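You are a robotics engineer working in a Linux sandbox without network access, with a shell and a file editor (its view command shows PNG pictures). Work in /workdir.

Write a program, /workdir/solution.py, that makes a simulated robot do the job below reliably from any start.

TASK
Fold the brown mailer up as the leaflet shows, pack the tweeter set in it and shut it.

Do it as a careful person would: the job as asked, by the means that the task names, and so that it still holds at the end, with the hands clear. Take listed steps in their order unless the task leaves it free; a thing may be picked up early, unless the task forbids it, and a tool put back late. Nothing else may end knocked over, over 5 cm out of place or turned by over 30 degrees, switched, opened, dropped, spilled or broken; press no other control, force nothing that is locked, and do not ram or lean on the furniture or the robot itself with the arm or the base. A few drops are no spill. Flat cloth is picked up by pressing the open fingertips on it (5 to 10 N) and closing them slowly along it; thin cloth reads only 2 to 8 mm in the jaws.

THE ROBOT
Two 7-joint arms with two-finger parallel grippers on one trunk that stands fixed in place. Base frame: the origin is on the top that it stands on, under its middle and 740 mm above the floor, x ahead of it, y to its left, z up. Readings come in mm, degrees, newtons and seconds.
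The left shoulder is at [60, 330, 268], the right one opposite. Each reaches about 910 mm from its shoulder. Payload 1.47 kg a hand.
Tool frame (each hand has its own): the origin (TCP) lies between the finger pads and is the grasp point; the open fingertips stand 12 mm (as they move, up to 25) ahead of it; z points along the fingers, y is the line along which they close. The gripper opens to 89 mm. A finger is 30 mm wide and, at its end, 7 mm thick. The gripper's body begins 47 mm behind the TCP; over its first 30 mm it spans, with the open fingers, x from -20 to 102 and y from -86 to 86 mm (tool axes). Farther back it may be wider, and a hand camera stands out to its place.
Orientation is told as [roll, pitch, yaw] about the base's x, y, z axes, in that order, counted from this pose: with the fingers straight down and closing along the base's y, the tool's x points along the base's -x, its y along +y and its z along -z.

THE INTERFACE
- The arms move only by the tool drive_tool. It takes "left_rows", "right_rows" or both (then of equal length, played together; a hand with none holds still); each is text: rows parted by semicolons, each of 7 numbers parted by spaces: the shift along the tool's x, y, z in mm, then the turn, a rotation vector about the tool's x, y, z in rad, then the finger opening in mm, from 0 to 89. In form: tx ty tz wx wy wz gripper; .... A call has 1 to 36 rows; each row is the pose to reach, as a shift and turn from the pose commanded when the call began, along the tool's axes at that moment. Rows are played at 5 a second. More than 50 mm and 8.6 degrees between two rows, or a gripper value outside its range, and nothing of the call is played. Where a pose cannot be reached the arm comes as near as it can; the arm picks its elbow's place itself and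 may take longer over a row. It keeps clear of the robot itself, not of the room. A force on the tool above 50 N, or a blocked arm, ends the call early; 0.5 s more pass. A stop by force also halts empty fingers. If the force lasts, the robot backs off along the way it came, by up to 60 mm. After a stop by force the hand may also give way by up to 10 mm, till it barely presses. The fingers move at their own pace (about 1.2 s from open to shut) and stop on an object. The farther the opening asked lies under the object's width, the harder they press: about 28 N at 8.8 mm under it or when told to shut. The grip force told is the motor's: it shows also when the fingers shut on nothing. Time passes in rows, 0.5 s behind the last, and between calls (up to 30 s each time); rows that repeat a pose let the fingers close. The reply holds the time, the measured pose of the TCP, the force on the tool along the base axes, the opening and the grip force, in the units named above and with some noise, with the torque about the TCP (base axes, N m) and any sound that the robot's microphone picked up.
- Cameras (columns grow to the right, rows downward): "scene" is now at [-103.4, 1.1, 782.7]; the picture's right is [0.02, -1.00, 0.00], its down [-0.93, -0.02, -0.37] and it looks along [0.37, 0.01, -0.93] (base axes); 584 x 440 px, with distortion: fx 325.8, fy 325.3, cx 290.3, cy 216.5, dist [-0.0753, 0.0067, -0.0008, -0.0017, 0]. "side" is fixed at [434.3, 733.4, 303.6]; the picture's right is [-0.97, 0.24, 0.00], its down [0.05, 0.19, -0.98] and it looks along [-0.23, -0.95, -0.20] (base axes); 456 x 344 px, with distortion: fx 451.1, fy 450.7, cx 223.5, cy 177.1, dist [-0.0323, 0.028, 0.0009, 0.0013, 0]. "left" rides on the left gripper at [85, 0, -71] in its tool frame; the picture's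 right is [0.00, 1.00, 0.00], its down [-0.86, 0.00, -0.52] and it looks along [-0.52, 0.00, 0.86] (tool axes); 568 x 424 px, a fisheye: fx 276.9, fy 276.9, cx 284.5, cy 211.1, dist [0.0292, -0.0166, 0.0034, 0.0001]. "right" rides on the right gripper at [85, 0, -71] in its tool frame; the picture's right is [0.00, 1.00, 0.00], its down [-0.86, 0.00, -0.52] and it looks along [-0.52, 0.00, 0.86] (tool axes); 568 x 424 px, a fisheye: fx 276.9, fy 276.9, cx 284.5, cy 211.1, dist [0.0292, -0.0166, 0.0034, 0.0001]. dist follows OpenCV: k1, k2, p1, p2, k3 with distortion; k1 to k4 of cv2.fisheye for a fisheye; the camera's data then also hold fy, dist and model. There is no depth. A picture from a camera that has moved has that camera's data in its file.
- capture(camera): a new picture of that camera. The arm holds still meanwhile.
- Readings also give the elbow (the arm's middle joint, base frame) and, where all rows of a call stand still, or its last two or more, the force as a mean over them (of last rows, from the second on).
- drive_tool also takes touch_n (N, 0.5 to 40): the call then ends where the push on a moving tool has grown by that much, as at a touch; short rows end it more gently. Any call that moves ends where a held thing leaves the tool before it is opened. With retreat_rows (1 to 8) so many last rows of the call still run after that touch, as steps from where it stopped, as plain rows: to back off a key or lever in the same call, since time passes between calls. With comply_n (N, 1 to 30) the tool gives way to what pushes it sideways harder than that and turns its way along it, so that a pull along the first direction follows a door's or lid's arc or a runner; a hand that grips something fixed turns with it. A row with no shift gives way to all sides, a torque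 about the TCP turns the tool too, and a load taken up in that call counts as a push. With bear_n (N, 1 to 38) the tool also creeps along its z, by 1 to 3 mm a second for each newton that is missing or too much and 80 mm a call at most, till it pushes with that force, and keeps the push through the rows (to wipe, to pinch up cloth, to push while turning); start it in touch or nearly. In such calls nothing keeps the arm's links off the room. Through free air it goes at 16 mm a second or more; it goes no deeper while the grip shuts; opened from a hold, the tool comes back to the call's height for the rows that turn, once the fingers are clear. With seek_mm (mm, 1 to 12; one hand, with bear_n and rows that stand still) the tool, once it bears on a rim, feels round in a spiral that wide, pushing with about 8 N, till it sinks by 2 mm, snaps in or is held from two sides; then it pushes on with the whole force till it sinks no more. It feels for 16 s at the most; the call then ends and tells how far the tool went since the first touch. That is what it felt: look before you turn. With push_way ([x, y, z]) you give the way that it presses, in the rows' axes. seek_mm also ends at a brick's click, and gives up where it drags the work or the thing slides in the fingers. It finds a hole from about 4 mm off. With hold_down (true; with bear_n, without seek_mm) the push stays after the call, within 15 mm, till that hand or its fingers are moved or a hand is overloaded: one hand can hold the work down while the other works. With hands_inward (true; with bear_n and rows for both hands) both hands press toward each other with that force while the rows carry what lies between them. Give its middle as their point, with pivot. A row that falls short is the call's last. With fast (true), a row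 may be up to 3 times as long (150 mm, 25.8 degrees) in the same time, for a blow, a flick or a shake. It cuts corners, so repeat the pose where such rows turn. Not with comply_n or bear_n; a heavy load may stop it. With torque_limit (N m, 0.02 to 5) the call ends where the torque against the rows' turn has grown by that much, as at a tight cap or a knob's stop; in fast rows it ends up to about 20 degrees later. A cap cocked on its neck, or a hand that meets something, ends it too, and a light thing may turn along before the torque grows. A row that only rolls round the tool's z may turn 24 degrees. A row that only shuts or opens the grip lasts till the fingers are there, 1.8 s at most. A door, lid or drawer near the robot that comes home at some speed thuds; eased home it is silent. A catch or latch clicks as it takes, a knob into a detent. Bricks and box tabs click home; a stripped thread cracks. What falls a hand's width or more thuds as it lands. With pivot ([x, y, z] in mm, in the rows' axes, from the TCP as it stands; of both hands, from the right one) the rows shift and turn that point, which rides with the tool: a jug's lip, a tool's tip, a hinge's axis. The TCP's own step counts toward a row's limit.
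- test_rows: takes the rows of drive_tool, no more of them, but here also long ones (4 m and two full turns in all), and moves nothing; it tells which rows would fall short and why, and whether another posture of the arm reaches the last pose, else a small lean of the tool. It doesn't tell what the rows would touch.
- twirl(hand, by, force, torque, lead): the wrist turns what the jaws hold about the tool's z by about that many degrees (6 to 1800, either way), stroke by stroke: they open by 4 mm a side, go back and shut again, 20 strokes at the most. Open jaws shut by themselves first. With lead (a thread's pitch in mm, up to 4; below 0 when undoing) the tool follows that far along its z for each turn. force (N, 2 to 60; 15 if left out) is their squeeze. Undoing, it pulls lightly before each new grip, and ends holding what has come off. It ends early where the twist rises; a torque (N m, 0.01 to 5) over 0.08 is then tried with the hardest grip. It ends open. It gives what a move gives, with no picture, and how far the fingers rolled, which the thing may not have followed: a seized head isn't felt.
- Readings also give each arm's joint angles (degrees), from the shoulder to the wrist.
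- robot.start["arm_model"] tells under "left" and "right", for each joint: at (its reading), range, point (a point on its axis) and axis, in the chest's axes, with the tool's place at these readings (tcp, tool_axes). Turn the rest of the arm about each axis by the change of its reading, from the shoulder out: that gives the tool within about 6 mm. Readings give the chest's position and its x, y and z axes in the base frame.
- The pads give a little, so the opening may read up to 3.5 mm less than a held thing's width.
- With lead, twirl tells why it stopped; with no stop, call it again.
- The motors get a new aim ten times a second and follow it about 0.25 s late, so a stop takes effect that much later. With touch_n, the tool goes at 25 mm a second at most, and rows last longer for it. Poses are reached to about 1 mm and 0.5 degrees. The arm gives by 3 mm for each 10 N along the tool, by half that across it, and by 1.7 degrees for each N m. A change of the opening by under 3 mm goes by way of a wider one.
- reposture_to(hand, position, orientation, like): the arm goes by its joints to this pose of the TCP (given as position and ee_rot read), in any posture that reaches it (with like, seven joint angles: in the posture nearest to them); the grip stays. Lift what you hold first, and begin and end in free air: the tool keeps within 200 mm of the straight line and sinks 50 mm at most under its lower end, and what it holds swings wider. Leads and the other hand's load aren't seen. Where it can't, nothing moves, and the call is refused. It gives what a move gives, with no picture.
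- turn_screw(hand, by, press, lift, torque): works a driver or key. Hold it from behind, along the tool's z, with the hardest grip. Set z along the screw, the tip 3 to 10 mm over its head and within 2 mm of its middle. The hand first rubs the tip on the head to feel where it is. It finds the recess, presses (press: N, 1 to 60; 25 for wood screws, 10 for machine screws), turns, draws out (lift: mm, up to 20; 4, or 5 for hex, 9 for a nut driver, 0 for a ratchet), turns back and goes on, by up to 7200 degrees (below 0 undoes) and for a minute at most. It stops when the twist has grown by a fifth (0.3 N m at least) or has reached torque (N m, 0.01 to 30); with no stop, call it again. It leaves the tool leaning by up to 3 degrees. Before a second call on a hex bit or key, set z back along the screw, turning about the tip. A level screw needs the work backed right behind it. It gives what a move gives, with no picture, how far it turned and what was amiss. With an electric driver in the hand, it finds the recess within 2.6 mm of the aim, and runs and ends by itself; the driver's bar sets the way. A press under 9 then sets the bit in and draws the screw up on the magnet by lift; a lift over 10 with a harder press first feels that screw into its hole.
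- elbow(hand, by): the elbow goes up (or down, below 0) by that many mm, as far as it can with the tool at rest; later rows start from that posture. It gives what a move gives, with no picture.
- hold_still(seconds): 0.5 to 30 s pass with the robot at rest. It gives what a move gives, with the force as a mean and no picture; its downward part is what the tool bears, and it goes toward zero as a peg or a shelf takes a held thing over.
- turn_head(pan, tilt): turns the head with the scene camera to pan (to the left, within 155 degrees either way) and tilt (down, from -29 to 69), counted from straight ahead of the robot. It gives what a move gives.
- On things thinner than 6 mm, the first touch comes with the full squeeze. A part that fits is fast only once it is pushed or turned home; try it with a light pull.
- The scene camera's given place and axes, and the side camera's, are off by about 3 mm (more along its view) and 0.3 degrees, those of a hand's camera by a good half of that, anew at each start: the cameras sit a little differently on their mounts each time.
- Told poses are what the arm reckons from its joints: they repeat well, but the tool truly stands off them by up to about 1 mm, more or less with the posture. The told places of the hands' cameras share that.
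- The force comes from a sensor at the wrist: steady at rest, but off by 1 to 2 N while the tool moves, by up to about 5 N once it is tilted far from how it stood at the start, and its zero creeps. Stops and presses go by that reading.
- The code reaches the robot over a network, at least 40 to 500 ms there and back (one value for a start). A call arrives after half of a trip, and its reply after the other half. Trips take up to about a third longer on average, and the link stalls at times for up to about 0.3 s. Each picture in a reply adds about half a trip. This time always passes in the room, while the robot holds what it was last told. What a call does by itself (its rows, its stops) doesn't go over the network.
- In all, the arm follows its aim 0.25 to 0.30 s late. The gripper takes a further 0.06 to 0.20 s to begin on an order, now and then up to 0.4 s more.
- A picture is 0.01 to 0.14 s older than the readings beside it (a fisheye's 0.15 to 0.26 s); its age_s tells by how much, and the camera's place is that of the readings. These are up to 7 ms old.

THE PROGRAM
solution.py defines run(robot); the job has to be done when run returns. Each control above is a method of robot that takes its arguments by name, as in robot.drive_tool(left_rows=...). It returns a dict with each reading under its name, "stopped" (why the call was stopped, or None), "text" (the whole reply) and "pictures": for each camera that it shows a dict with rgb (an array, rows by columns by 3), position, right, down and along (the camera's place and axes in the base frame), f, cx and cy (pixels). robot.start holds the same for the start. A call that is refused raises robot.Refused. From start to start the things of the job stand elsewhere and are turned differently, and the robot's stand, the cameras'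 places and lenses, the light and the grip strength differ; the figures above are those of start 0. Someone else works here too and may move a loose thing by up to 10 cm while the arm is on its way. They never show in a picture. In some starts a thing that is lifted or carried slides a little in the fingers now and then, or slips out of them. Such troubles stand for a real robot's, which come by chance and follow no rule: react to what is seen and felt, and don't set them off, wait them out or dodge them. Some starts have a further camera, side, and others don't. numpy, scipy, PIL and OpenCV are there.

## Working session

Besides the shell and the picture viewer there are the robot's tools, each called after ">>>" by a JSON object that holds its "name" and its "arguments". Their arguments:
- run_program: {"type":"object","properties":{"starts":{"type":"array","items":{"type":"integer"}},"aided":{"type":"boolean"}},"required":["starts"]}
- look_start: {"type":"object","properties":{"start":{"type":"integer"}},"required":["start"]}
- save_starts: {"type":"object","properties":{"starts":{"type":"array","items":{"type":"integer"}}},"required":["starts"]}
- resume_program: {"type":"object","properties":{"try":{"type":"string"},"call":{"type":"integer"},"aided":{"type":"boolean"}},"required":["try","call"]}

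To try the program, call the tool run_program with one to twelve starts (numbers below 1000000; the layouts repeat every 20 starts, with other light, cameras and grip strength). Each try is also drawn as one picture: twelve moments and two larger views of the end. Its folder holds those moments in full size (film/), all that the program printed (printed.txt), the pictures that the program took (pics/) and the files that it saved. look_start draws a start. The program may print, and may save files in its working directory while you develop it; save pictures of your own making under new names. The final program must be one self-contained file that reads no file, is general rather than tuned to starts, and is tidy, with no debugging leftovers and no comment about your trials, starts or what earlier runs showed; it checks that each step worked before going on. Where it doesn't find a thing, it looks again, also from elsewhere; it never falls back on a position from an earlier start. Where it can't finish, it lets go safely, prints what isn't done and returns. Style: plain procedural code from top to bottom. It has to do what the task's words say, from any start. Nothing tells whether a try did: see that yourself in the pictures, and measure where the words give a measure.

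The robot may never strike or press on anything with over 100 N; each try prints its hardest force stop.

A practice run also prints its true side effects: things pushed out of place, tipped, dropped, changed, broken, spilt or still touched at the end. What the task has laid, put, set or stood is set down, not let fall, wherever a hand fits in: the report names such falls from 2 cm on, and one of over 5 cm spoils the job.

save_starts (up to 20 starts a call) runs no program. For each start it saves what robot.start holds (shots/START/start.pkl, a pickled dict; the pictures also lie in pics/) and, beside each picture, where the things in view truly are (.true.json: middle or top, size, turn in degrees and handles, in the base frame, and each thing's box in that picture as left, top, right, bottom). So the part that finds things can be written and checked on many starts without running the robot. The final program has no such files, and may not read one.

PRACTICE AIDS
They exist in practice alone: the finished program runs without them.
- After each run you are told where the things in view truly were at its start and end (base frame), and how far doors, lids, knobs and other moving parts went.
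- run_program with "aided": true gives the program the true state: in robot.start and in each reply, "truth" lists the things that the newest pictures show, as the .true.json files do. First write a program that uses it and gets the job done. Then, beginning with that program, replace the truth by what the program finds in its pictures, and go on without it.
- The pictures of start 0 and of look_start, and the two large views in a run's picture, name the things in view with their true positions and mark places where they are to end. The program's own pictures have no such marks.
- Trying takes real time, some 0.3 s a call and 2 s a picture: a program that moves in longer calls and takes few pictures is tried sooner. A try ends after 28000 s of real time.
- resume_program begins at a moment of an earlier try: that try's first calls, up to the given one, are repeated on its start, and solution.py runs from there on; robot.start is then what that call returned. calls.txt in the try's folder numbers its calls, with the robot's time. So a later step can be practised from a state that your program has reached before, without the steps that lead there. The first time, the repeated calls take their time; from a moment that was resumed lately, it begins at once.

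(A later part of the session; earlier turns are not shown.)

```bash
# ---------------------------------------------------------------- the ears and the side walls

def ear_pose(s, end, angle, back=0):
    """The shut fingers behind an ear of the back wall (end 1) or of the front wall (end -1), under the lid's wing."""
    if end > 0:
        radius = np.interp(angle, [30, 90], [46, 36])
        tool = upright((-s * np.interp(angle, [30, 90], [0, 0.35]), -1),
                       (s * np.interp(angle, [30, 60, 160], [36, 31, 33]), np.interp(angle, [30, 70, 130], [8, 0, -10])))
    else:
        radius, back = 35, back + np.interp(angle, [30, 90], [4, 0])
        tool = upright((0, -1), (s * np.interp(angle, [60, 150], [0, 10]), np.interp(angle, [0, 90], [8, 3])))
    along = np.array([s * cos(angle), -end * sin(angle), 0])
    inward = np.array([-s * sin(angle), -end * cos(angle), 0])
    thickness = np.abs(inward @ tool[:, :2]) @ [15, 7]
    return at([95 * s, 58.5 * end, 13] + along * radius - inward * (1.5 + back + thickness), tool)


def fold_ear(s, end):
    hand, start, top = worker(s), *((-18, 156) if end > 0 else (-38, 150))
    hold_base(s)
    come_in(hand, ear_pose(s, end, start, 10), (25 * s, 15, 45) if end > 0 else (0, -5, 45))
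    go(hand, *[ear_pose(s, end, a) for a in (start, *range(0, 136, 15), top)])
    wait(8)
    pushing = force(hand)
    go(hand, *[ear_pose(s, end, a) for a in (135, 120, 105, 90, 75)])
    go(hand, at([140 * s, 0, 75], upright((0, -1), (15 * s, 0))) if end > 0 else moved(aim(hand), (5 * s, 0, 60)))
    if np.linalg.norm((pushing - force(hand))[:2]) < 0.9:
        raise Mishap("the fingers felt no ear")


def right_walls(s):
    """Push the front and back walls upright, so that their ears lie in the side wall's fold."""
    hand, front, back = worker(s), upright((0, -1), (5 * s, 5)), upright((0, -1), (10 * s, 0))
    travel(hand, side_at([60 * s, -88, 35], front, (0, 1)))
    go(hand, *[side_at([60 * s, y, z], front, (0, 1)) for y, z in ((-58, 35), (-58, 35), (-80, 35))], mm=10)
    behind = on_panel("flap", 0, 265)[1] + 30
    go(hand, side_at([60 * s, -80, 100], front, (0, 1)), *[side_at([x * s, y, z], back, (0, -1)) for x, y, z in (
        (160, -40, 215), (160, behind, 215), (60, behind, 160))])
    go(hand, *[side_at([60 * s, y, 160], back, (0, -1)) for y in (46, 46, behind)], mm=15)
    go(hand, *[side_at([160 * s, y, 215], back, (0, -1)) for y in (behind, 0)])


def lift_side(s):
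    """Lift the three side panels by their free edge and lay the inner wall over the ears."""
    hand, way = worker(s), np.array([-s, 0, 0.0])

    def lift(start, angles, newtons):
        origin, more = aim(hand), 0
        for angle in angles:
            length = 110 - more - np.interp(angle - start, [0, 14], [0, 1.8])
            go(hand, moved(origin, way * (110 * cos(start) - length * cos(angle))
                           + UP * (length * sin(angle) - 110 * sin(start))), mm=4)
            push = (force(hand) - zero) @ (UP * sin(angle) - way * cos(angle))
            more += np.clip((newtons - push) / 4, -1, 1)

    def lead(x, z, turn=1):
        tool = upright((-s * cos(90 * turn), -sin(90 * turn)), (0, 8 * (1 - turn)))
        return at([s * (x + np.abs(tool[0, :2]) @ [15, 7]), -12 * turn, z], tool)

    zero = touch_table(hand, np.array([208.5 * s, 0, 0]), way, upright((-s, 0), (0, 8)))
    low = aim(hand)
    press_edge(hand, way, 11, zero)
    lift(0, (5, 11, 17, 24), 10)
    go(hand, moved(low, 30 * UP), moved(low, 0.3 * UP))
    press_edge(hand, way, 3.5, zero)
    lift(6, (12, 20, 32, 48, 66), 2.5)
    go(hand, *[lead(*spot) for spot in (
        (128, 88, 0.33), (114, 88, 0.67), (100, 86), (85, 84), (72, 76), (64, 66), (62, 60))], mm=12)
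    go(hand, *[straddle(s, 69, 69 + gap, 60, gap / 3) for gap in range(5, 51, 5)], straddle(s, 75, 112, 60, 16))


def straddle(s, inner, outer, height, lean=0):
    """The fingers astride a side wall, with their pads at two distances from the mailer's middle."""
    opening = (outer - inner) / cos(lean)
    return at([s * (inner + outer) / 2, -12, height - opening / 2 * sin(lean)], upright((0, -1), (lean * s, 0)), opening)


def roll_side(s):
    """Roll a side wall over the ears and squeeze it till its tabs click into the base."""
    hand = worker(s)
    hold_base(s)
    rolling = [(82, 106, 58, 16), (85, 103, 55, 16), (85, 103, 51, 16), (85, 103, 44, 13), (82, 103, 34, 8),
               (76, 104, 22, 0), (72, 106, 10, 0)]
    if MODEL["outer", s] < 25:
        right_walls(s)
        look()
        lift_side(s)
    elif MODEL["outer", s] < 75:
        come_in(hand, straddle(s, 105, 155, 80, 35), 30 * UP)
        go(hand, straddle(s, 56, 106, 76, 35), straddle(s, 64, 106, 60, 16), mm=5)
    else:
        rolling = rolling[-1:]
        come_in(hand, straddle(s, 60, 112, 20), 50 * UP)
    for spots in (rolling, [(78, 106, 13), (84, 106, 16), (88, 106, 19), (92, 106, 22), (96, 106, 25)],
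                  [(95, 99, 26)], [(95, 99, 20)], [(95, 99, 16)]):
        go(hand, *[straddle(s, *spot) for spot in spots + spots[-1:]], mm=3)
        ROOM["latched", s] = clicked()
        if clicked() or force(hand)[2] > 30:
            break
    grip(hand, 30)
    shift(hand, 60 * UP, mm=20)


# ---------------------------------------------------------------- the lid, and what goes under it

def wing_pose(s, x, y, opening, z=120):
    """The hand leaning out beside the lid, with the lower corner of its rear finger's pad at (x, y) from the lid."""
    return at([s * (x + 15 * cos(55)), 57.5 + y + opening / 2, z - 15 * sin(55)], upright((s, 0), (s * 55, 0)), opening)


def fold_wing(s):
    """Push a wing forward, then squeeze it against the lid so that it springs back to square."""
    hand = worker(s)
    hold_front(OTHER[hand])
    tilt = on_panel("lid", 0, 165)[1] - 57.5
    forward = [wing_pose(s, 87 + r * cos(a) + 1.5 * sin(a),
                         7 + 1.5 * cos(a) - r * sin(a) - np.interp(a, [0, 20, 60, 90], [0, 7, 5, 0]), 0,
                         np.interp(a, [30, 90], [110, 120]))
               for a, r in ((-20, 38), (0, 38), (15, 38), (30, 38), (45, 37), (60, 35), (75, 33), (90, 31))]
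    squeeze = [wing_pose(s, *spot) for spot in ((89, -24, 48), (78, -20, 38), (68, -15, 28), (62, -5, 10))]
    come_in(hand, moved(forward[0], (0, max(tilt, 0), 0)), (35 * s, 8, 0))
    go(hand, *forward, *[wing_pose(s, 89, -24, opening) for opening in range(6, 48, 6)], *squeeze, squeeze[-1], mm=6)
    wait(5)
    go(hand, *squeeze[-2::-1], wing_pose(s, 150, -24, 48, 125), mm=10)


def along_lid(lid, flap, distance, hinge):
    """A point on the tuck flap, and the flap's direction. lid counts forward from upright; hinge is the lid's y."""
    along = np.array([0, -sin(lid + flap), cos(lid + flap)])
    return np.array([0, hinge - 110 * sin(lid), 54.3 + 110 * cos(lid)]) + distance * along, along


def fold_tuck(s):
    """Fold the tuck flap forward, and the lid back out of the way."""
    hand = worker(s)

    def pose(lid, flap, opening=0, distance=26):
        point, along = along_lid(lid, flap, distance, 57.5)
        return pinch_at(point + [45 * s, 0, 0], axes(-along, [-s, 0, 0]), opening)

    hold_front(OTHER[hand])
    lid, flap = MODEL["back"] + MODEL["lid"] - 90, MODEL["flap"]
    come_in(hand, pose(lid, flap, 56), 35 * along_lid(lid, flap, 0, 0)[1])
    pinch(hand)
    go(hand, *[pose(*spot) for spot in ((-10, 10), (-20, 20), (-30, 32), (-40, 44), (-48, 56), (-55, 68), (-60, 80),
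                                        (-60, 92), (-60, 115)) if spot[1] > flap], mm=15, deg=6)
    wait(6)
    go(hand, *[pose(*spot) for spot in ((-52, 92), (-44, 80), (-34, 68), (-25, 60))], mm=15, deg=6)
    grip(hand, 44)
    go(hand, pose(-25, 60, 44, 86))
    withdraw()


def pack_tweeter(s):
    """Carry the tweeter set low to the box's side, lift it over the wall and set it on the base."""
    hand = worker(s)
    bring_to(SIDE_STATION[s])
    withdraw()
    routes = [[np.array([*(place()[:2] + world_way([x * s, y, 0])[:2]), MODEL["yaw"] + turn])
               for x, y in ((190, -25), (0, -25), (0, -2))] for turn in (0, 180)]
    point, tool, (beside, over, goal) = take_tweeter(hand, routes)
    ROOM["tweeter"] = beside
    go(hand, *flight(hand, aim(hand), holding_pose(point, tool, beside, 10)), mm=20, deg=6, loaded=True)
    way = [holding_pose(point, tool, frame, height) for frame, height in ((beside, 72), (over, 72), (goal, 66))]
    go(hand, *way, mm=25, loaded=True)
    if not set_down(hand, point, tool, goal, 68):
        go(hand, *way[::-1], mm=25, loaded=True)
        set_down(hand, point, tool, beside, 85)
        raise Mishap("the tweeter set caught on its way into the box")
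    shift(hand, (0, -25, 45))
    spot_tweeter(hand, 33)


def tweeter_packed():
    x, y, _ = local_point([*ROOM["tweeter"][:2], 0])
    skew = abs(sin(ROOM["tweeter"][2] - MODEL["yaw"]))
    return abs(x) < 22 and -13 + 60 * skew < y < 27 - 60 * skew


def flap_pose(s, lid, flap, up=0):
    """The fingers' narrow side on the outside of the tuck flap."""
    tool = upright((0, -1), (10 * s, np.interp(lid + flap, [100, 130, 185], [0, -8, -16])))
    distance, beyond = (46, 22) if lid + flap < 90 else (np.interp(lid, [0, 45, 72], [24, 32, 25]), 0)
    point, along = along_lid(lid, flap, distance, np.interp(lid, [10, 50], [62, 60]))
    return side_at(point + 1.5 * np.array([0, along[2], -along[1]]) + [5 * s, beyond, up], tool, (0, 1))


def lid_pose(s, lid, distance, clear=0):
    """The fingers' narrow side on the outside of the lid."""
    point = [5 * s, 60 - distance * sin(lid), 54.3 + distance * cos(lid)] + (1.5 + clear) * np.array([0, cos(lid), sin(lid)])
    return side_at(point, upright((0, 1), (10 * s, np.interp(lid, [10, 50, 85], [20, 14, 0]))), (0, -1))


def shut_lid(s):
    """One hand keeps the tuck flap bent and leads it in behind the front wall, while the other lowers the lid."""
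    pusher, guide = worker(s), worker(-s)
    bring_to(SIDE_STATION[s])
    withdraw()
    lid = MODEL["back"] + MODEL["lid"] - 90
    travel(guide, flap_pose(-s, lid, MODEL["flap"], 20))
    go(guide, *[flap_pose(-s, *spot) for spot in ((lid, MODEL["flap"]), (-32, 75), (-36, 90), (-38, 102), (-28, 102),
                                                  (-18, 102), (-8, 102), (2, 102), (8, 102))], mm=8)
    travel(pusher, lid_pose(s, 8, 78, 25))
    go(pusher, lid_pose(s, 8, 78))
    spots = ((14, 102), (20, 103), (28, 104), (36, 106), (44, 109), (52, 114), (58, 117), (64, 118), (68, 118), (72, 118))
    for part in (spots[:6], spots[6:]):
        if drive({guide: [flap_pose(-s, *spot) for spot in part],
                  pusher: [lid_pose(s, lid + np.interp(lid, [20, 50], [0, 3]), np.interp(lid, [8, 20, 48, 72], [78, 70, 38, 40]))
                           for lid, _ in part]}, mm=4, touch_n=16):
            raise Mishap("the lid caught on its way down")
    go(pusher, lid_pose(s, 82, 40), mm=3)
    shift(guide, (0, -15, 10), mm=8)
    shift(guide, (-150 * s, 0, 100))
    go(pusher, *[lid_pose(s, lid, 40) for lid in (88, 94, 97)], mm=2)
    wait(8)
    shift(pusher, 30 * UP, mm=3)
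    withdraw()


E
cat > dev/p9.py <<'E'
# ---------------------------------------------------------------- the job

def step(what, action, done, outcome=None, check=look, tries=3):
    """Do a step till a look at its result shows it done. outcome: the angles that it should leave the hinges at."""
    for _ in range(tries):
        if done():
            return
        try:
            action()
            if outcome:
                look(outcome)
        except (Mishap, BOT["robot"].Refused) as trouble:
            print("%s: %s; trying again" % (what, trouble))
            withdraw()
            check()
    if not done():
        raise Unfinished(what)


def begin(robot):
    BOT.update(robot=robot, reading=robot.start, holder=None)
    BOT["aim"] = {hand: (*measured(hand), min(89, max(0, width(hand)))) for hand in HANDS}
    MODEL.update({key: 0.0 for key in PLACE + HINGES})
    MODEL.update({("mount", hand, index): 0.0 for hand in HANDS for index in range(6)})
    ROOM.update({name: np.zeros(table_grid(10).shape[:2], bool) for name in ("table", "free", "seen")})


def set_out():
    survey()
    ROOM["packer"] = "left" if ROOM["tweeter"][1] > MODEL["y"] else "right"
    step("moving the tweeter set aside", park_tweeter, tweeter_parked, check=check_tweeter, tries=4)
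    check_blank()
    step("bringing the blank within reach", slide_blank, lambda: stands_at(FLAT_STATION), check=check_blank, tries=8)
    calibrate()


def fold_up(last):
    """The leaflet's steps in their order. last is the side that is rolled last."""
    step("folding the front wall up", fold_front, lambda: MODEL["front"] > 78,
         {"front": 87, ("front ear", 1): -28, ("front ear", -1): -28})
    step("raising the tuck flap", raise_flap, lambda: MODEL["flap"] > 45, {"flap": 61})
    step("raising the back wall", raise_back, lambda: MODEL["back"] > 55, {"back": 66, "lid": 4, "flap": 2})
    step("setting the back wall upright", lambda: press_back(last), lambda: MODEL["back"] > 80,
         {"back": 88, "lid": 3, "flap": 5, ("back ear", 1): -14, ("back ear", -1): -14})
    for s, (ear, end) in itertools.product((last, -last), (("back ear", 1), ("front ear", -1))):
        step("folding a %s in" % ear, lambda: fold_ear(s, end), lambda: MODEL[ear, s] > 65, {(ear, s): 85})
    for s in (-last, last):
        step("rolling a side wall", lambda: roll_side(s), lambda: ROOM.get(("latched", s)) and MODEL["outer", s] > 80,
             {("outer", s): 89.5, ("top", s): 80.5, ("inner", s): 98.5, ("back ear", s): 90, ("front ear", s): 90})
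    for s in (last, -last):
        step("folding a wing in", lambda: fold_wing(s), lambda: MODEL["wing", s] > 80, {("wing", s): 95})
    step("folding the tuck flap", lambda: fold_tuck(-last), lambda: MODEL["flap"] > 45, {"flap": 59, "lid": -22, "back": 83})


def run(robot):
    begin(robot)
    try:
        set_out()
        side = -SIDE[ROOM["packer"]]
        fold_up(side)
        step("packing the tweeter set", lambda: pack_tweeter(side), tweeter_packed, check=check_tweeter, tries=4)
        step("shutting the lid", lambda: shut_lid(side), lambda: MODEL["back"] + MODEL["lid"] > 172,
             {"lid": 93, "back": 87, "flap": 86})
        print("The tweeter set is packed and the mailer is shut.")
    except (Unfinished, Mishap, robot.Refused) as trouble:
        print("Not done: %s, and what follows it." % trouble)
        withdraw()
E
python3 - <<'E'
s=open('/workdir/dev/shim.py').read()
a=s.index('def _looked'); b=s.index('_wrap("calibrate"')
s=s[:a]+'''_ASSIST = False
def _looked(r, a, kw, b, dt):
    with open("fit_%04d.pkl" % _N[0], "wb") as f: pickle.dump(dict(ids=[v["id"] for v in a[0]], outcome=a[1], before=b, after=dict(MODEL), truth=_truth()), f)
    _seen("fit" + "".join(v["hand"][0].upper() for v in a[0]))(r, a, kw, b, dt)
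    t = _truth()
    if _ASSIST and "x" in t:
        if np.hypot(MODEL["x"] - t["x"], MODEL["y"] - t["y"]) > 4 or any(abs(MODEL[k] - t[k]) > 10 for k in _NAMES if k in t):
            _log("ASSIST"); MODEL.update({k: v for k, v in t.items() if k != "tilt"})
_wrap("fit", _looked)
'''+s[b:]
s=s.replace('view_%03d.pkl','view_%04d.pkl')
s=s.replace('''                BOT["reading"] = old
''','''                        if h == "right" and r["right_elbow"][1] < -490: o += " ELBOW%.0f" % r["right_elbow"][1]
                BOT["reading"] = old
''')
s=s.replace(''' or who[:2] == ["settle", "travel"]''','')
s=s.replace('''_run = run
''','''_RESUME = None; _STEP = [0]
def _skipping(): return _RESUME is not None and _STEP[0] < _RESUME["step"]
def _restore():
    MODEL.update(_RESUME["MODEL"]); ROOM.update(_RESUME["ROOM"]); BOT.update(aim=dict(_RESUME["aim"]), holder=_RESUME["holder"]); _N[0] = _RESUME["n"]
def _skippable(name):
    f = globals()[name]
    def wrapped(*a, **kw):
        if _skipping(): _restore()
        else: return f(*a, **kw)
    globals()[name] = wrapped
for _n in ("survey", "check_blank", "calibrate"): _skippable(_n)
_step = step
def step(what, *a, **kw):
    _STEP[0] += 1
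    if _skipping(): return _restore()
    with open("state_%02d.pkl" % _STEP[0], "wb") as f: pickle.dump(dict(step=_STEP[0], n=_N[0], MODEL=MODEL, ROOM=ROOM, aim=BOT["aim"], holder=BOT["holder"]), f)
    _log("== STEP", _STEP[0], what); _TR.write("#%d == STEP %d %s\\n" % (_N[0], _STEP[0], what))
    return _step(what, *a, **kw)
_run = run
''')
open('/workdir/dev/shim.py','w').write(s)
E
cat > dev/rs <<'E'
#!/usr/bin/env python3
# dev/rs RUN STEP [extra.py]: build a solution.py that goes on from that step; prints the call number
import sys,pickle,base64,zlib,os
raw=open('/workdir/runs/%s/state_%02d.pkl'%(sys.argv[1],int(sys.argv[2])),'rb').read()
x='import base64,zlib\n_RESUME=pickle.loads(zlib.decompress(base64.b64decode(%r)))\n'%base64.b64encode(zlib.compress(raw))
x+=''.join(open(f).read() for f in sys.argv[3:])
open('/workdir/dev/xr.py','w').write(x); os.system('/workdir/dev/mk dev/xr.py'); print('call',pickle.loads(raw)['n'])
E
chmod +x dev/rs; echo "_ASSIST = True" > dev/assist.py; dev/mk dev/assist.py; python3 -m pyflakes dev/main.py 2>&1 | head; grep -n "settle\|rise(" dev/main.py
```

```text
python3.13: No module named pyflakes
```

```bash
cd /workdir && ls && ls dev && wc -l dev/p*.py solution.py && cat dev/p1.py
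```

```text
__pycache__
dev
m0.png
m10.png
pics
runs
shots
solution.py
start0
v.png
v2.png
__pycache__
assist.py
cam.py
geo.py
kin.py
kin0.py
last
lg
lg2
lib.py
main.py
mk
mont.py
ops.py
p1.py
p2.py
p3.py
p4.py
p9.py
rs
shim.py
t1.py
t2.py
t3.py
t4.py
t5.py
t6.py
top.py
tr
x1.py
x2.py
   422 dev/p1.py
   238 dev/p2.py
   271 dev/p3.py
   414 dev/p4.py
    67 dev/p9.py
  1541 solution.py
  2953 total
"""Fold the mailer, pack the tweeter set in it and shut it.

Units are mm, degrees and newtons. The mailer's frame has its origin under the middle of the base panel,
x to the right, y toward the lid and z up; s = +1 or -1 names its right or left side.
A pose is (TCP position, tool axes, finger opening) in the robot's base frame; None keeps that part.
"""
import itertools

import cv2
import numpy as np
from scipy.spatial.transform import Rotation

HANDS = ("left", "right")
OTHER = {"left": "right", "right": "left"}
SIDE = {"left": 1, "right": -1}
UP = np.array([0.0, 0.0, 1.0])
STRAIGHT_DOWN = np.diag([-1.0, 1.0, -1.0])
TRAVEL_Z = 272  # the TCP clears the upright lid at this height
REST_JOINTS = [-22, -55, 34, 146, 28, 88, 82]

# Places (x, y, yaw) of the mailer at which both arms reach the work.
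FLAT_STATION = np.array([208.0, -145.0, 0.0])
SIDE_STATION = {1: np.array([230.0, 50.0, -90.0]), -1: np.array([230.0, -50.0, -90.0])}

# The robot's own posts as (x, y, radius, height), and a hand as balls (x, y, z, radius) in its tool frame.
POSTS = np.array([[0, 0, 50, 62], [45, 0, 30, 92], [-15, 0, 25, 900], [60, 330, 63, 20], [60, -330, 63, 20],
                  [60, 330, 52, 330], [60, -330, 52, 330]], float)
SHUT_HAND = np.array([[0, 0, 10, 17], [0, 0, -25, 30], [0, 0, -70, 52], [0, 0, -135, 52], [0, 0, -200, 45],
                      [93, 0, -82, 24]], float)
OPEN_HAND = np.vstack([SHUT_HAND, [[0, y * s, z, r] for s in (1, -1) for y, z, r in ((46, 0, 15), (68, -50, 22))]])


def rectangle(x0, x1, y0, y1):
    return [(x0, y0), (x1, y0), (x1, y1), (x0, y1)]


def blank_panels():
    """The die-cut blank: name -> (parent, point on the crease, axis of the crease, outline)."""
    flap = [(82.5, 219.2), (82.5, 248), (77, 260), (65, 265)]
    panels = {
        "base": (None, None, None, rectangle(-98.3, 98.3, -56.5, 56.5)),
        "front": ("base", (0, -56.5, 0), (-1, 0, 0), rectangle(-95, 95, -109.7, -56.5)),
        "back": ("base", (0, 56.5, 0), (1, 0, 0), rectangle(-95, 95, 56.5, 109.3)),
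        "lid": ("back", (0, 109.3, 0), (1, 0, 0), rectangle(-87, 87, 109.3, 219.2)),
        "flap": ("lid", (0, 219.2, 0), (1, 0, 0), flap + [(-x, y) for x, y in reversed(flap)]),
    }
    ear = [(95, 58), (147.5, 58), (147.5, 90), (124, 104), (95, 106)]
    for s in (1, -1):
        for name, parent, crease, outline in (
                ("front ear", "front", 95, [(x, -y) for x, y in ear]),
                ("back ear", "back", 95, ear),
                ("outer", "base", 98.3, rectangle(98.3, 151.3, -56, 56)),
                ("top", ("outer", s), 151.3, rectangle(151.3, 158, -53.5, 53.5)),
                ("inner", ("top", s), 158, [(158, -53), (208.5, -50.5), (208.5, 50.5), (158, 53)]),
                ("wing", "lid", 87, [(87, 111), (100, 116), (122, 138), (132, 158), (132, 196), (87, 215)])):
            panels[name, s] = (parent, (s * crease, 0, 0), (0, -s, 0), [(s * x, y) for x, y in outline])
    return panels


def rim_points(outline):
    """Points along an outline, and the outline's direction at each."""
    corners = np.array([(x, y, 0.0) for x, y in outline])
    points, ways = [], []
    for a, b in zip(corners, np.roll(corners, -1, axis=0)):
        length = np.linalg.norm(b - a)
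        shares = np.linspace(0.02, 0.98, int(length / 7) + 2)
        points += [a + (b - a) * u for u in shares]
        ways += [(b - a) / length] * len(shares)
    return np.array(points), np.array(ways)


PANELS = blank_panels()
RIMS = {name: rim_points(panel[3]) for name, panel in PANELS.items()}
RIM_ENDS = np.cumsum([len(points) for points, _ in RIMS.values()])[:-1]
HINGES = [name for name in PANELS if name != "base"]
PLACE = ["x", "y", "yaw"]

BOT = {}    # the robot, its last readings, and what each hand was last told
MODEL = {}  # the mailer's place and hinge angles, and the corrections of the hand cameras' mounts
ROOM = {}   # what is known of the table and of the tweeter set


class Mishap(Exception):
    """A step went wrong and may be tried again."""


class Unfinished(Exception):
    """A step could not be done."""


# ---------------------------------------------------------------- geometry

def rot(axis, angle):
    axis = np.eye(3)["xyz".index(axis)] if isinstance(axis, str) else np.asarray(axis, float)
    return cv2.Rodrigues(axis * np.radians(angle))[0]


def cos(angle):
    return np.cos(np.radians(angle))


def sin(angle):
    return np.sin(np.radians(angle))


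def wrap(angle):
    return (angle + 180) % 360 - 180


def turn_between(a, b):
    return Rotation.from_matrix(a.T @ b).as_rotvec()


def blend(a, b, share):
    return a @ cv2.Rodrigues(turn_between(a, b) * share)[0]


def axes(z, x):
    """Tool axes with the fingers along z and the camera toward x."""
    z = np.asarray(z, float) / np.linalg.norm(z)
    x = np.asarray(x, float) - z * (z @ x)
    x /= np.linalg.norm(x)
    return np.column_stack([x, np.cross(z, x), z])


def upright(camera, lean=(0, 0)):
    """Tool axes with the fingers down, the camera toward (x, y) and the wrist leaning toward +x and +y."""
    return axes([*-np.tan(np.radians(lean)), -1], [*camera, 0])


def reach_of(opening):
    """How far the fingertips stand ahead of the TCP at this opening."""
    return np.sqrt(55 ** 2 - (opening / 2 - 9) ** 2) - 30


def place():
    return np.array([MODEL[key] for key in PLACE])


def world_way(way):
    return rot("z", MODEL["yaw"]) @ np.asarray(way, float)


def local_way(way):
    return rot("z", -MODEL["yaw"]) @ np.asarray(way, float)


def local_point(point):
    return local_way(np.subtract(point, [MODEL["x"], MODEL["y"], 0]))


def panel_frames(model):
    """The turn and shift that take each panel from the flat blank to its place in the mailer's frame."""
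    frames = {"base": (np.eye(3), 1.5 * UP)}
    for name in HINGES:
        parent, crease, axis, _ = PANELS[name]
        (turn, origin), fold = frames[parent], rot(axis, model[name])
        frames[name] = (turn @ fold, origin + turn @ (crease - fold @ crease))
    return frames


def on_panel(name, x, y):
    """Where a point of the flat blank is now, in the mailer's frame."""
    turn, origin = panel_frames(MODEL)[name]
    return turn @ [x, y, 0] + origin


def stands_at(station, mm=13, deg=5):
    return np.linalg.norm(place()[:2] - station[:2]) < mm and abs(wrap(MODEL["yaw"] - station[2])) < deg


def at(point, tool, opening=0, spot=(0, 0, 0), frame=None):
    """The pose that puts the fingertips' middle (or a spot beside it) on a point of the mailer or another frame."""
    x, y, yaw = place() if frame is None else frame
    turn = rot("z", yaw)
    return turn @ (point - tool @ (np.array([0, 0, reach_of(opening)]) + spot)) + [x, y, 0], turn @ tool, opening


def side_at(point, tool, way):
    """The pose that puts the lower edge of the shut fingers' narrow side, the one facing way, on a point."""
    return at(point, tool, 0, (15 * np.sign(tool[:2, 0] @ way), 0, 0))


def pinch_at(point, tool, opening, frame=None):
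    """The pose, at an opening, from which the fingertips shut on a point."""
    return at(point, tool, frame=frame)[:2] + (opening,)


def moved(pose, way):
    return pose[0] + world_way(way), pose[1], pose[2]


def in_frames(points, frames):
    """The base frame's x and y of points that ride in each of many frames (x, y, yaw)."""
    c, s = cos(frames[..., 2:]), sin(frames[..., 2:])
    return (frames[..., :1] + c * points[:, 0] - s * points[:, 1],
            frames[..., 1:2] + s * points[:, 0] + c * points[:, 1])


# ---------------------------------------------------------------- moving

def measured(hand):
    reading = BOT["reading"]
    turn = Rotation.from_euler("xyz", reading[hand + "_ee_rot"], degrees=True).as_matrix()
    return np.array(reading[hand + "_position"], float), turn @ STRAIGHT_DOWN


def width(hand):
    return BOT["reading"][hand + "_grip_width"]


def carrying(hand):
    return aim(hand)[2] < 45 and 50 < width(hand) < 61


def clicked():
    return any(line.startswith("heard") and "click" in line for line in BOT["reading"]["text"].splitlines())


def fingertips(hand):
    position, tool = measured(hand)
    return local_point(position + tool[:, 2] * reach_of(width(hand)))


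def force(hand):
    return local_way(BOT["reading"][hand + "_wrist_force"])


def aim(hand):
    return BOT["aim"][hand]


def set_aim(hand, position, tool):
    BOT["aim"][hand] = (position, tool, aim(hand)[2])


def wait(seconds):
    BOT["reading"] = BOT["robot"].hold_still(seconds=seconds)


def in_steps(ways, mm, deg):
    """Cut the hands' ways into rows that run together and keep within the step sizes."""
    now = {hand: aim(hand) for hand in ways}
    rows = {hand: [] for hand in ways}
    for poses in zip(*ways.values()):
        goal = {hand: tuple(old if new is None else new for old, new in zip(now[hand], pose))
                for hand, pose in zip(ways, poses)}
        count = max(max(np.linalg.norm(goal[hand][0] - now[hand][0]) / mm,
                        np.degrees(np.linalg.norm(turn_between(now[hand][1], goal[hand][1]))) / deg)
                    for hand in ways)
        count = max(1, int(np.ceil(count - 1e-6)))
        for hand in ways:
            (p, tool, g), (q, end, h) = now[hand], goal[hand]
            rows[hand] += [(p + (q - p) * u, blend(tool, end, u), g + (h - g) * u)
                           for u in np.arange(1, count + 1) / count]
        now = goal
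    return rows


def rows_text(hand, rows):
    origin, frame, _ = aim(hand)
    return "; ".join("%.2f %.2f %.2f %.5f %.5f %.5f %.1f" % (*frame.T @ (p - origin), *turn_between(frame, tool), g)
                     for p, tool, g in rows)


def nearest_on(line, position):
    """The index of the row that a stopped hand was heading for, and the pose on its line where it stands."""
    best = None
    for index, (a, b) in enumerate(zip(line, line[1:])):
        step = b[0] - a[0]
        share = np.clip((position - a[0]) @ step / (step @ step + 1e-9), 0, 1)
        miss = np.linalg.norm(a[0] + step * share - position)
        if best is None or miss < best[0]:
            best = (miss, index, (a[0] + step * share, blend(a[1], b[1], share), b[2]))
    return best[1:]


def drive(ways, mm=40, deg=8, loaded=False, **options):
    """Move hands through lists of poses together. Tells whether a touch (touch_n) ended the move."""
    rows = in_steps(ways, mm, deg)
    while left := min(len(way) for way in rows.values()):
        count = min([left, 36] + [index for hand in rows for index, row in enumerate(rows[hand][:36])
                                  if np.linalg.norm(turn_between(aim(hand)[1], row[1])) > 2.8])
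        reply = BOT["robot"].drive_tool(**{hand + "_rows": rows_text(hand, rows[hand][:count]) for hand in rows},
                                        **options)
        BOT["reading"] = reply
        stop = reply["stopped"]
        if not stop:
            for hand in rows:
                BOT["aim"][hand] = rows[hand][count - 1]
                if hand + " hand out of reach" in reply["text"]:
                    short = np.linalg.norm(measured(hand)[0] - aim(hand)[0])
                    if short > 2:
                        set_aim(hand, *measured(hand))
                    if short > 6:
                        raise Mishap("the %s hand fell %.0f mm short" % (hand, short))
        else:
            touched = "as much as was asked" in stop
            done = 0
            for hand in rows:
                index, BOT["aim"][hand] = nearest_on([aim(hand)] + rows[hand][:count], measured(hand)[0])
                done = max(done, index)
                if not touched:
                    set_aim(hand, *measured(hand))
            if touched:
                return True
            if loaded or "held thing left" not in stop:
                raise Mishap(stop.split(";")[0])
            count = min(done + 1, left - 1)
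        rows = in_steps({hand: rows[hand][count:] for hand in rows}, 48, 8.5)
    return False


def go(hand, *poses, **options):
    return drive({hand: poses}, **options)


def shift(hand, way, **options):
    return go(hand, moved(aim(hand), way), **options)


def grip(hand, opening):
    go(hand, (None, None, opening))


def flight(hand, start, pose):
    """Poses from a start to a pose that keep the wrist and the camera off the arm's own base."""
    def outward(position, fingers):
        return (position - 247 * fingers)[:2] - [60, 330 * SIDE[hand]]

    def heading(way):
        return np.degrees(np.arctan2(way[1], way[0]))

    def lean_and_roll(position, tool):
        axis = np.cross(-UP, tool[:, 2])
        lean = axis / max(np.linalg.norm(axis), 1e-9) * np.arccos(np.clip(-tool[2, 2], -1, 1))
        return lean, wrap(heading(cv2.Rodrigues(-lean)[0] @ tool[:, 0]) - heading(outward(position, tool[:, 2])))

    (lean0, roll0), (lean1, roll1) = lean_and_roll(*start[:2]), lean_and_roll(*pose[:2])
    count = int(max(abs(roll1 - roll0) / 31, np.linalg.norm(pose[0] - start[0]) / 78)) + 1
    poses = []
    for u in np.arange(1, count) / count:
        position = start[0] + (pose[0] - start[0]) * u
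        lean = cv2.Rodrigues(lean0 + (lean1 - lean0) * u)[0]
        out = outward(position, -lean[:, 2])
        position[:2] += out * max(0, 225 / np.linalg.norm(out) - 1)
        camera = roll0 + (roll1 - roll0) * u + heading(out)
        poses.append((position, lean @ upright((cos(camera), sin(camera))), pose[2]))
    return poses + [pose]


def travel(hand, pose, height=TRAVEL_Z):
    """Go up, across and down to a pose."""
    position, tool, opening = aim(hand)
    top = (np.r_[position[:2], max(height, position[2])], tool, opening)
    go(hand, top, *flight(hand, top, (np.r_[pose[0][:2], max(height, pose[0][2])], *pose[1:])), pose, pose)
    set_aim(hand, *measured(hand))


def come_in(hand, pose, offset, height=TRAVEL_Z):
    """Travel to an offset from a pose and go the rest of the way with care."""
    travel(hand, moved(pose, offset), height)
    if go(hand, pose, mm=5, touch_n=7):
        raise Mishap("the %s hand met something on its way in" % hand)


def bear(hand, newtons, rows=6, aside=(0, 0, 0)):
    """Press straight down, and keep pressing after the call."""
    position, tool, opening = aim(hand)
    position = position + world_way(aside)
    BOT["holder"] = hand
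    BOT["reading"] = BOT["robot"].drive_tool(
        **{hand + "_rows": rows_text(hand, [(position, tool, opening)] * rows)},
        bear_n=newtons, hold_down=True, push_way=[float(v) for v in tool.T @ -UP])
    set_aim(hand, np.r_[position[:2], measured(hand)[0][2] - 0.3 * newtons], tool)


def reposture(hand, pose, joints):
    """Go to a pose by the joints, into the posture nearest to these angles."""
    position, tool, _ = pose
    BOT["reading"] = BOT["robot"].reposture_to(
        hand=hand, position=[float(v) for v in position], like=joints,
        orientation=[float(v) for v in Rotation.from_matrix(tool @ STRAIGHT_DOWN).as_euler("xyz", degrees=True)])
    set_aim(hand, *measured(hand))


def rest(hand):
    """Take a hand to its place beside the work, from where its camera sees it, with the elbow turned inward."""
    pose = (np.array([290.0, 235 * SIDE[hand], 280]), upright((0, SIDE[hand])), 89)
    if np.linalg.norm(aim(hand)[0] - pose[0]) > 5:
        try:
            travel(hand, pose)
        except Mishap:
            reposture(hand, pose, REST_JOINTS)
    if abs(BOT["reading"][hand + "_joint angles"][2] - REST_JOINTS[2]) > 16:
        reposture(hand, pose, REST_JOINTS)


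def release(hand):
    """Take a hand off the work. What it carries is set down first, and what it pinches is let go."""
    if BOT["holder"] == hand:
        BOT["holder"] = None
    if aim(hand)[2] + 1.5 < width(hand):
        if carrying(hand):
            shift(hand, -UP * (aim(hand)[0][2] - 22), mm=4, touch_n=4)
        grip(hand, min(89, width(hand) + 27))
    position, tool, _ = aim(hand)
    if position[2] < TRAVEL_Z - 30:
        away = position - tool[:, 2] * 25
        go(hand, (away, None, None), mm=12)
        go(hand, (np.r_[away[:2], TRAVEL_Z], None, None), (None, None, None))
        set_aim(hand, *measured(hand))


def withdraw():
    """Bring both hands to rest: the one that holds the mailer down lets go last."""
    for hand in sorted(HANDS, key=lambda hand: hand == BOT["holder"]):
        release(hand)
    for hand in sorted(HANDS, key=lambda hand: -aim(hand)[0][1] * SIDE[hand]):
        rest(hand)
```

```bash
cd /workdir && cat dev/p2.py
```

```text
# ---------------------------------------------------------------- seeing

def project(view, points, model=MODEL):
    """Pixels of base frame points in a hand's fisheye picture."""
    mount = np.array([model["mount", view["hand"], index] for index in range(6)])
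    turn = cv2.Rodrigues(np.radians(mount[3:]))[0] @ np.array([view["right"], view["down"], view["along"]])
    x, y, z = np.moveaxis((points - np.asarray(view["position"])) @ turn.T + mount[:3], -1, 0)
    radius = np.hypot(x, y) + 1e-9
    angle = np.minimum(np.arctan2(radius, z), 1.6)
    scale = angle * np.polyval([*view["dist"][3::-1], 1], angle ** 2) / radius
    return np.stack([x * scale * view["f"] + view["cx"], y * scale * view["fy"] + view["cy"]], -1)


def sample(image, pixels):
    pixels = pixels.astype(np.float32)
    return cv2.remap(image, pixels[..., 0], pixels[..., 1], cv2.INTER_LINEAR)


def read_view(picture, hand, other_pose):
    """Sort a picture's pixels into card, table and other background; the hands count as none of them."""
    rgb = cv2.GaussianBlur(picture["rgb"].astype(np.float32), (0, 0), 0.8)
    rows, columns = rgb.shape[:2]
    gripper_white = rgb[-14:, 2 * columns // 5:3 * columns // 5].mean((0, 1))
    rgb *= gripper_white.mean() / gripper_white
    total = rgb.sum(2)
    view = dict(picture, hand=hand, red=rgb[..., 0].copy(), brown=(rgb[..., 0] - rgb[..., 2]) / (total + 30))
    unhidden = np.ones((rows, columns), np.uint8)
    unhidden[-55:] = 0
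    for x, y, z, radius in np.vstack([SHUT_HAND[2:], [[0, 0, -100, 55], [0, 0, -260, 60]]]):
        centre = other_pose[0] + other_pose[1] @ [x, y, z]
        distance = np.linalg.norm(centre - view["position"])
        cv2.circle(unhidden, [int(v) for v in project(view, centre)], int(1.2 * view["f"] * radius / distance), 0, -1)
    card = view["brown"] > 0.06
    table = (rgb[..., 1] - rgb[..., 0]) / (total + 30) > 0.04
    light = (total > 0.9 * np.median(total[table | card])) & (unhidden > 0) & ~card
    view["table"] = table.astype(np.float32)
    view["known"] = (unhidden & (total > 15)).astype(np.float32)
    view["behind"] = (table | light).astype(np.float32)
    view["vote"] = card - view["behind"]
    return view


def capture(hand):
    return read_view(BOT["robot"].capture(camera=hand)["pictures"][hand], hand, measured(OTHER[hand]))


def rim(model):
    """Points on the panels' rims on both faces of the card, and points a little further along the rims."""
    frames = panel_frames(model)
    points = np.concatenate([np.array([points + 1.5 * UP, points - 1.5 * UP, points + 1.5 * UP + ways])
                             @ frames[name][0].T + frames[name][1] for name, (points, ways) in RIMS.items()], axis=1)
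    return points @ rot("z", model["yaw"]).T + [model["x"], model["y"], 0]


def silhouette(view, pixels):
    mask = np.zeros(view["vote"].shape, np.uint8)
    for face in np.round(pixels[:2] * 16).astype(np.int32):
        for outline in np.split(face, RIM_ENDS):
            cv2.fillPoly(mask, [outline], 1, shift=4)
    return mask


def overlap(views, model):
    points = rim(model)[:2]
    return sum(view["vote"][silhouette(view, project(view, points, model)) > 0].sum() for view in views)


def search(views, spread):
    """Move the model step by step to where its silhouette covers the most card and the least background."""
    start = dict(MODEL)

    def merit(model):
        return overlap(views, model) - 40 * sum(((model[key] - start[key]) / size) ** 2 for key, size in spread.items())

    best = merit(MODEL)
    for share in (1, 0.5, 1, 0.25, 0.5, 0.12):
        for key, size in spread.items():
            for step in (size * share, -size * share):
                while abs(step) > 0.7 and (trial := merit({**MODEL, key: MODEL[key] + step})) > best:
                    MODEL[key] += step
                    best = trial
    return best


def edge_marks(view, reach):
    """For the rim points on the silhouette: (face, index, outward normal, the card's edge nearby), and their count."""
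    pixels = project(view, rim(MODEL))
    mask = cv2.morphologyEx(silhouette(view, pixels), cv2.MORPH_CLOSE, np.ones((3, 3))).astype(np.float32)
    normal = (pixels[2] - pixels[0])[:, ::-1] * [1, -1]
    normal /= np.linalg.norm(normal, axis=1, keepdims=True) + 1e-9

    def across(image, origin, distances):
        return sample(image, origin[:, None] + normal[:, None] * np.asarray(distances)[:, None])

    sides = across(mask, (pixels[0] + pixels[1]) / 2, [-3, 3])
    normal[sides[:, 1] > sides[:, 0]] *= -1
    face = (((pixels[1] - pixels[0]) * normal).sum(1) > 0).astype(int)
    index = np.arange(len(face))
    origin = pixels[face, index]
    inside, near, far = across(mask, origin, [-2, 1.8, 4.5]).T
    in_sight = np.abs(across(view["vote"], origin, [-3, 3])).min(1) > 0.5
    outermost = (inside > 0.5) & (near < 0.5) & (far < 0.5) & in_sight
    offsets = np.arange(-reach, reach + 0.1, 0.25)
    drop = across(view["brown"], origin, offsets - 1) - across(view["brown"], origin, offsets + 1)
    drop *= (across(view["vote"], origin, offsets - 2) > 0.5) & (across(view["behind"], origin, offsets + 2) > 0.5)
    offset = offsets[np.argmax(drop * (1 - 0.2 * np.abs(offsets) / reach), axis=1)]
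    found = outermost & (drop.max(1) > 0.03)
    return (face[found], index[found], normal[found], (origin + normal * offset[:, None])[found]), outermost.sum()


def refine(views, spread, start):
    """Fit the model to the card's edges. Tells the share of the silhouette in sight that then lies on an edge."""
    keys, sizes = list(spread), np.array(list(spread.values()), float)
    for reach in (7, 5, 3, 3):
        marks, counts = zip(*(edge_marks(view, reach) for view in views))

        def misses(model):
            points = rim(model)
            return np.concatenate([((project(view, points[face, index], model) - edge) * normal).sum(1)
                                   for view, (face, index, normal, edge) in zip(views, marks)])

        miss = misses(MODEL)
        slopes = np.column_stack([(misses({**MODEL, key: MODEL[key] + 0.05}) - miss) / 0.05 for key in keys])
        astray = np.array([MODEL[key] - start[key] for key in keys])
        step = np.zeros(len(keys))
        for _ in range(5):
            weighted = slopes.T / (1 + ((miss + slopes @ step) / (reach / 4)) ** 2)
            step = -np.linalg.solve(weighted @ slopes + np.diag(4 / sizes ** 2), weighted @ miss + 4 * astray / sizes ** 2)
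        for key, change in zip(keys, step):
            MODEL[key] += change
    return (np.abs(miss + slopes @ step) < 1.5).sum() / max(sum(counts), 60)


def table_grid(step, height=0):
    """Points above the table, with x along the columns and y along the rows."""
    return np.stack(np.meshgrid(np.arange(-200, 600, step), np.arange(-560, 560, step), [height]), -1)[:, :, 0]


def find_blank(views):
    """Search the whole table for the flat blank."""
    grid = table_grid(5)
    votes = np.pad(sum(sample(view["vote"], project(view, grid)) for view in views).clip(-1, 1), 56)
    best = (-np.inf,)
    for yaw in range(-180, 180, 4):
        shape = np.zeros((113, 113), np.float32)
        for *_, outline in PANELS.values():
            cv2.fillPoly(shape, [np.round(outline @ rot("z", yaw)[:2, :2].T / 5 + 56).astype(np.int32)], 1)
        _, score, _, (column, row) = cv2.minMaxLoc(cv2.matchTemplate(votes, shape, cv2.TM_CCORR))
        best = max(best, (score, *grid[row, column, :2], yaw))
    MODEL.update(zip(PLACE, map(float, best[1:])))
    return refine(views, {"x": 10, "y": 10, "yaw": 4}, dict(MODEL))


def fit(views, outcome):
    """Bring the model up to date. outcome gives the angles expected of the hinges that were worked."""
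    before = dict(MODEL)
    loose = {"x": 8, "y": 8, "yaw": 3, **dict.fromkeys(outcome, 12)}
    options = []
    for share in (1, 0.6, 0.25, 0) if outcome else (0,):
        start = {**before, **{name: before[name] + (angle - before[name]) * share for name, angle in outcome.items()}}
        MODEL.update(start)
        options.append((search(views, loose) + 150 * share, start, dict(MODEL)))
    _, start, best = max(options, key=lambda option: option[0])
    MODEL.update(best)
    spread = {**{name: 4 for name in HINGES if abs(MODEL[name]) > 1}, **loose}
    if refine(views, spread, start) > 0.6:
        return True
    MODEL.update(start)
    spread = {**{key: 3 * size for key, size in spread.items()}, "x": 40, "y": 40, "yaw": 12}
    search(views, spread)
    return refine(views, spread, start) > 0.45


def look(outcome=None):
    """Look at the mailer with the hand that isn't holding it, or else with both hands from their rests."""
    if holder := BOT["holder"]:
        hand = OTHER[holder]
        position, tool, opening = aim(hand)
        if position[2] < TRAVEL_Z:
            camera = tool[:2, 0] / np.linalg.norm(tool[:2, 0])
            above = place()[:2] + [0, 140 * SIDE[hand]] + 25 * camera
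            travel(hand, (np.array([*above, TRAVEL_Z + 3]), upright(camera), opening))
        before = dict(MODEL)
        if fit([capture(hand)], outcome or {}):
            return
        MODEL.update(before)
    withdraw()
    fit([capture(hand) for hand in HANDS], outcome or {})
    if holder:
        raise Mishap("the mailer couldn't be made out beside the hand that held it")


def note_table(views):
    """Map what stands on the table, apart from the robot's own posts."""
    grid = table_grid(10)
    for view in views:
        pixels = project(view, grid)
        ROOM["table"] |= sample(view["table"], pixels) > 0.5
        ROOM["free"] |= ROOM["table"] | (sample(view["vote"], pixels) > 0.5)
        ROOM["seen"] |= sample(view["known"], pixels) > 0.5
    table = grid[cv2.erode(ROOM["table"].astype(np.uint8), np.ones((3, 3))) > 0]
    ROOM["far edge"] = table[:, 0].max() + 10
    taken = (grid >= table.min(0)).all(2) & (grid <= table.max(0)).all(2) & ROOM["seen"] & ~ROOM["free"]
    for x, y, radius, _ in POSTS:
        taken &= np.hypot(grid[..., 0] - x, grid[..., 1] - y) > radius + 25
    ROOM["taken"] = cv2.morphologyEx(taken.astype(np.uint8), cv2.MORPH_OPEN, np.ones((3, 3))) > 0


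def map_at(name, x, y):
    rows, columns = ROOM[name].shape
    return ROOM[name][np.clip(np.round(y / 10 + 56).astype(int), 0, rows - 1),
                      np.clip(np.round(x / 10 + 20).astype(int), 0, columns - 1)]


def match_tweeter(views, centre, size, step, yaws, height):
    """The best match of the tweeter set's face (white, with two black discs) as (score, x, y, yaw)."""
    x, y = np.meshgrid(np.arange(-72, 72.1, step), np.arange(-33, 33.1, step))
    face = np.where((np.abs(x) < 67.5) & (np.abs(y) < 28.5), 1, 0.35) * (np.hypot(np.abs(x) - 33, y) > 24.5)
    best = (-1.0, 0, 0, 0)
    for yaw in yaws:
        ticks = np.arange(-size - 72, size + 72, step)
        grid = np.stack(np.meshgrid(ticks, ticks, [height]), -1)[:, :, 0] @ rot("z", yaw).T + [*centre, 0]
        for view in views:
            scores = cv2.matchTemplate(np.sqrt(sample(view["red"], project(view, grid)) + 5),
                                       face.astype(np.float32), cv2.TM_CCOEFF_NORMED)
            _, score, _, (column, row) = cv2.minMaxLoc(scores)
            spot = grid[row, column] + rot("z", yaw) @ [72, 33, 0]
            best = max(best, (score, spot[0], spot[1], yaw))
    return best


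def find_tweeter(views, centre=(160, 0), size=460, height=30):
    """The tweeter set's place (x, y, yaw) within size of a centre, or None."""
    _, x, y, yaw = match_tweeter(views, centre, size, 3, range(-90, 90, 8), height)
    score, x, y, yaw = match_tweeter(views, (x, y), 10, 1, range(yaw - 7, yaw + 8), height)
    return np.array([x, y, yaw]) if score > 0.65 else None
```

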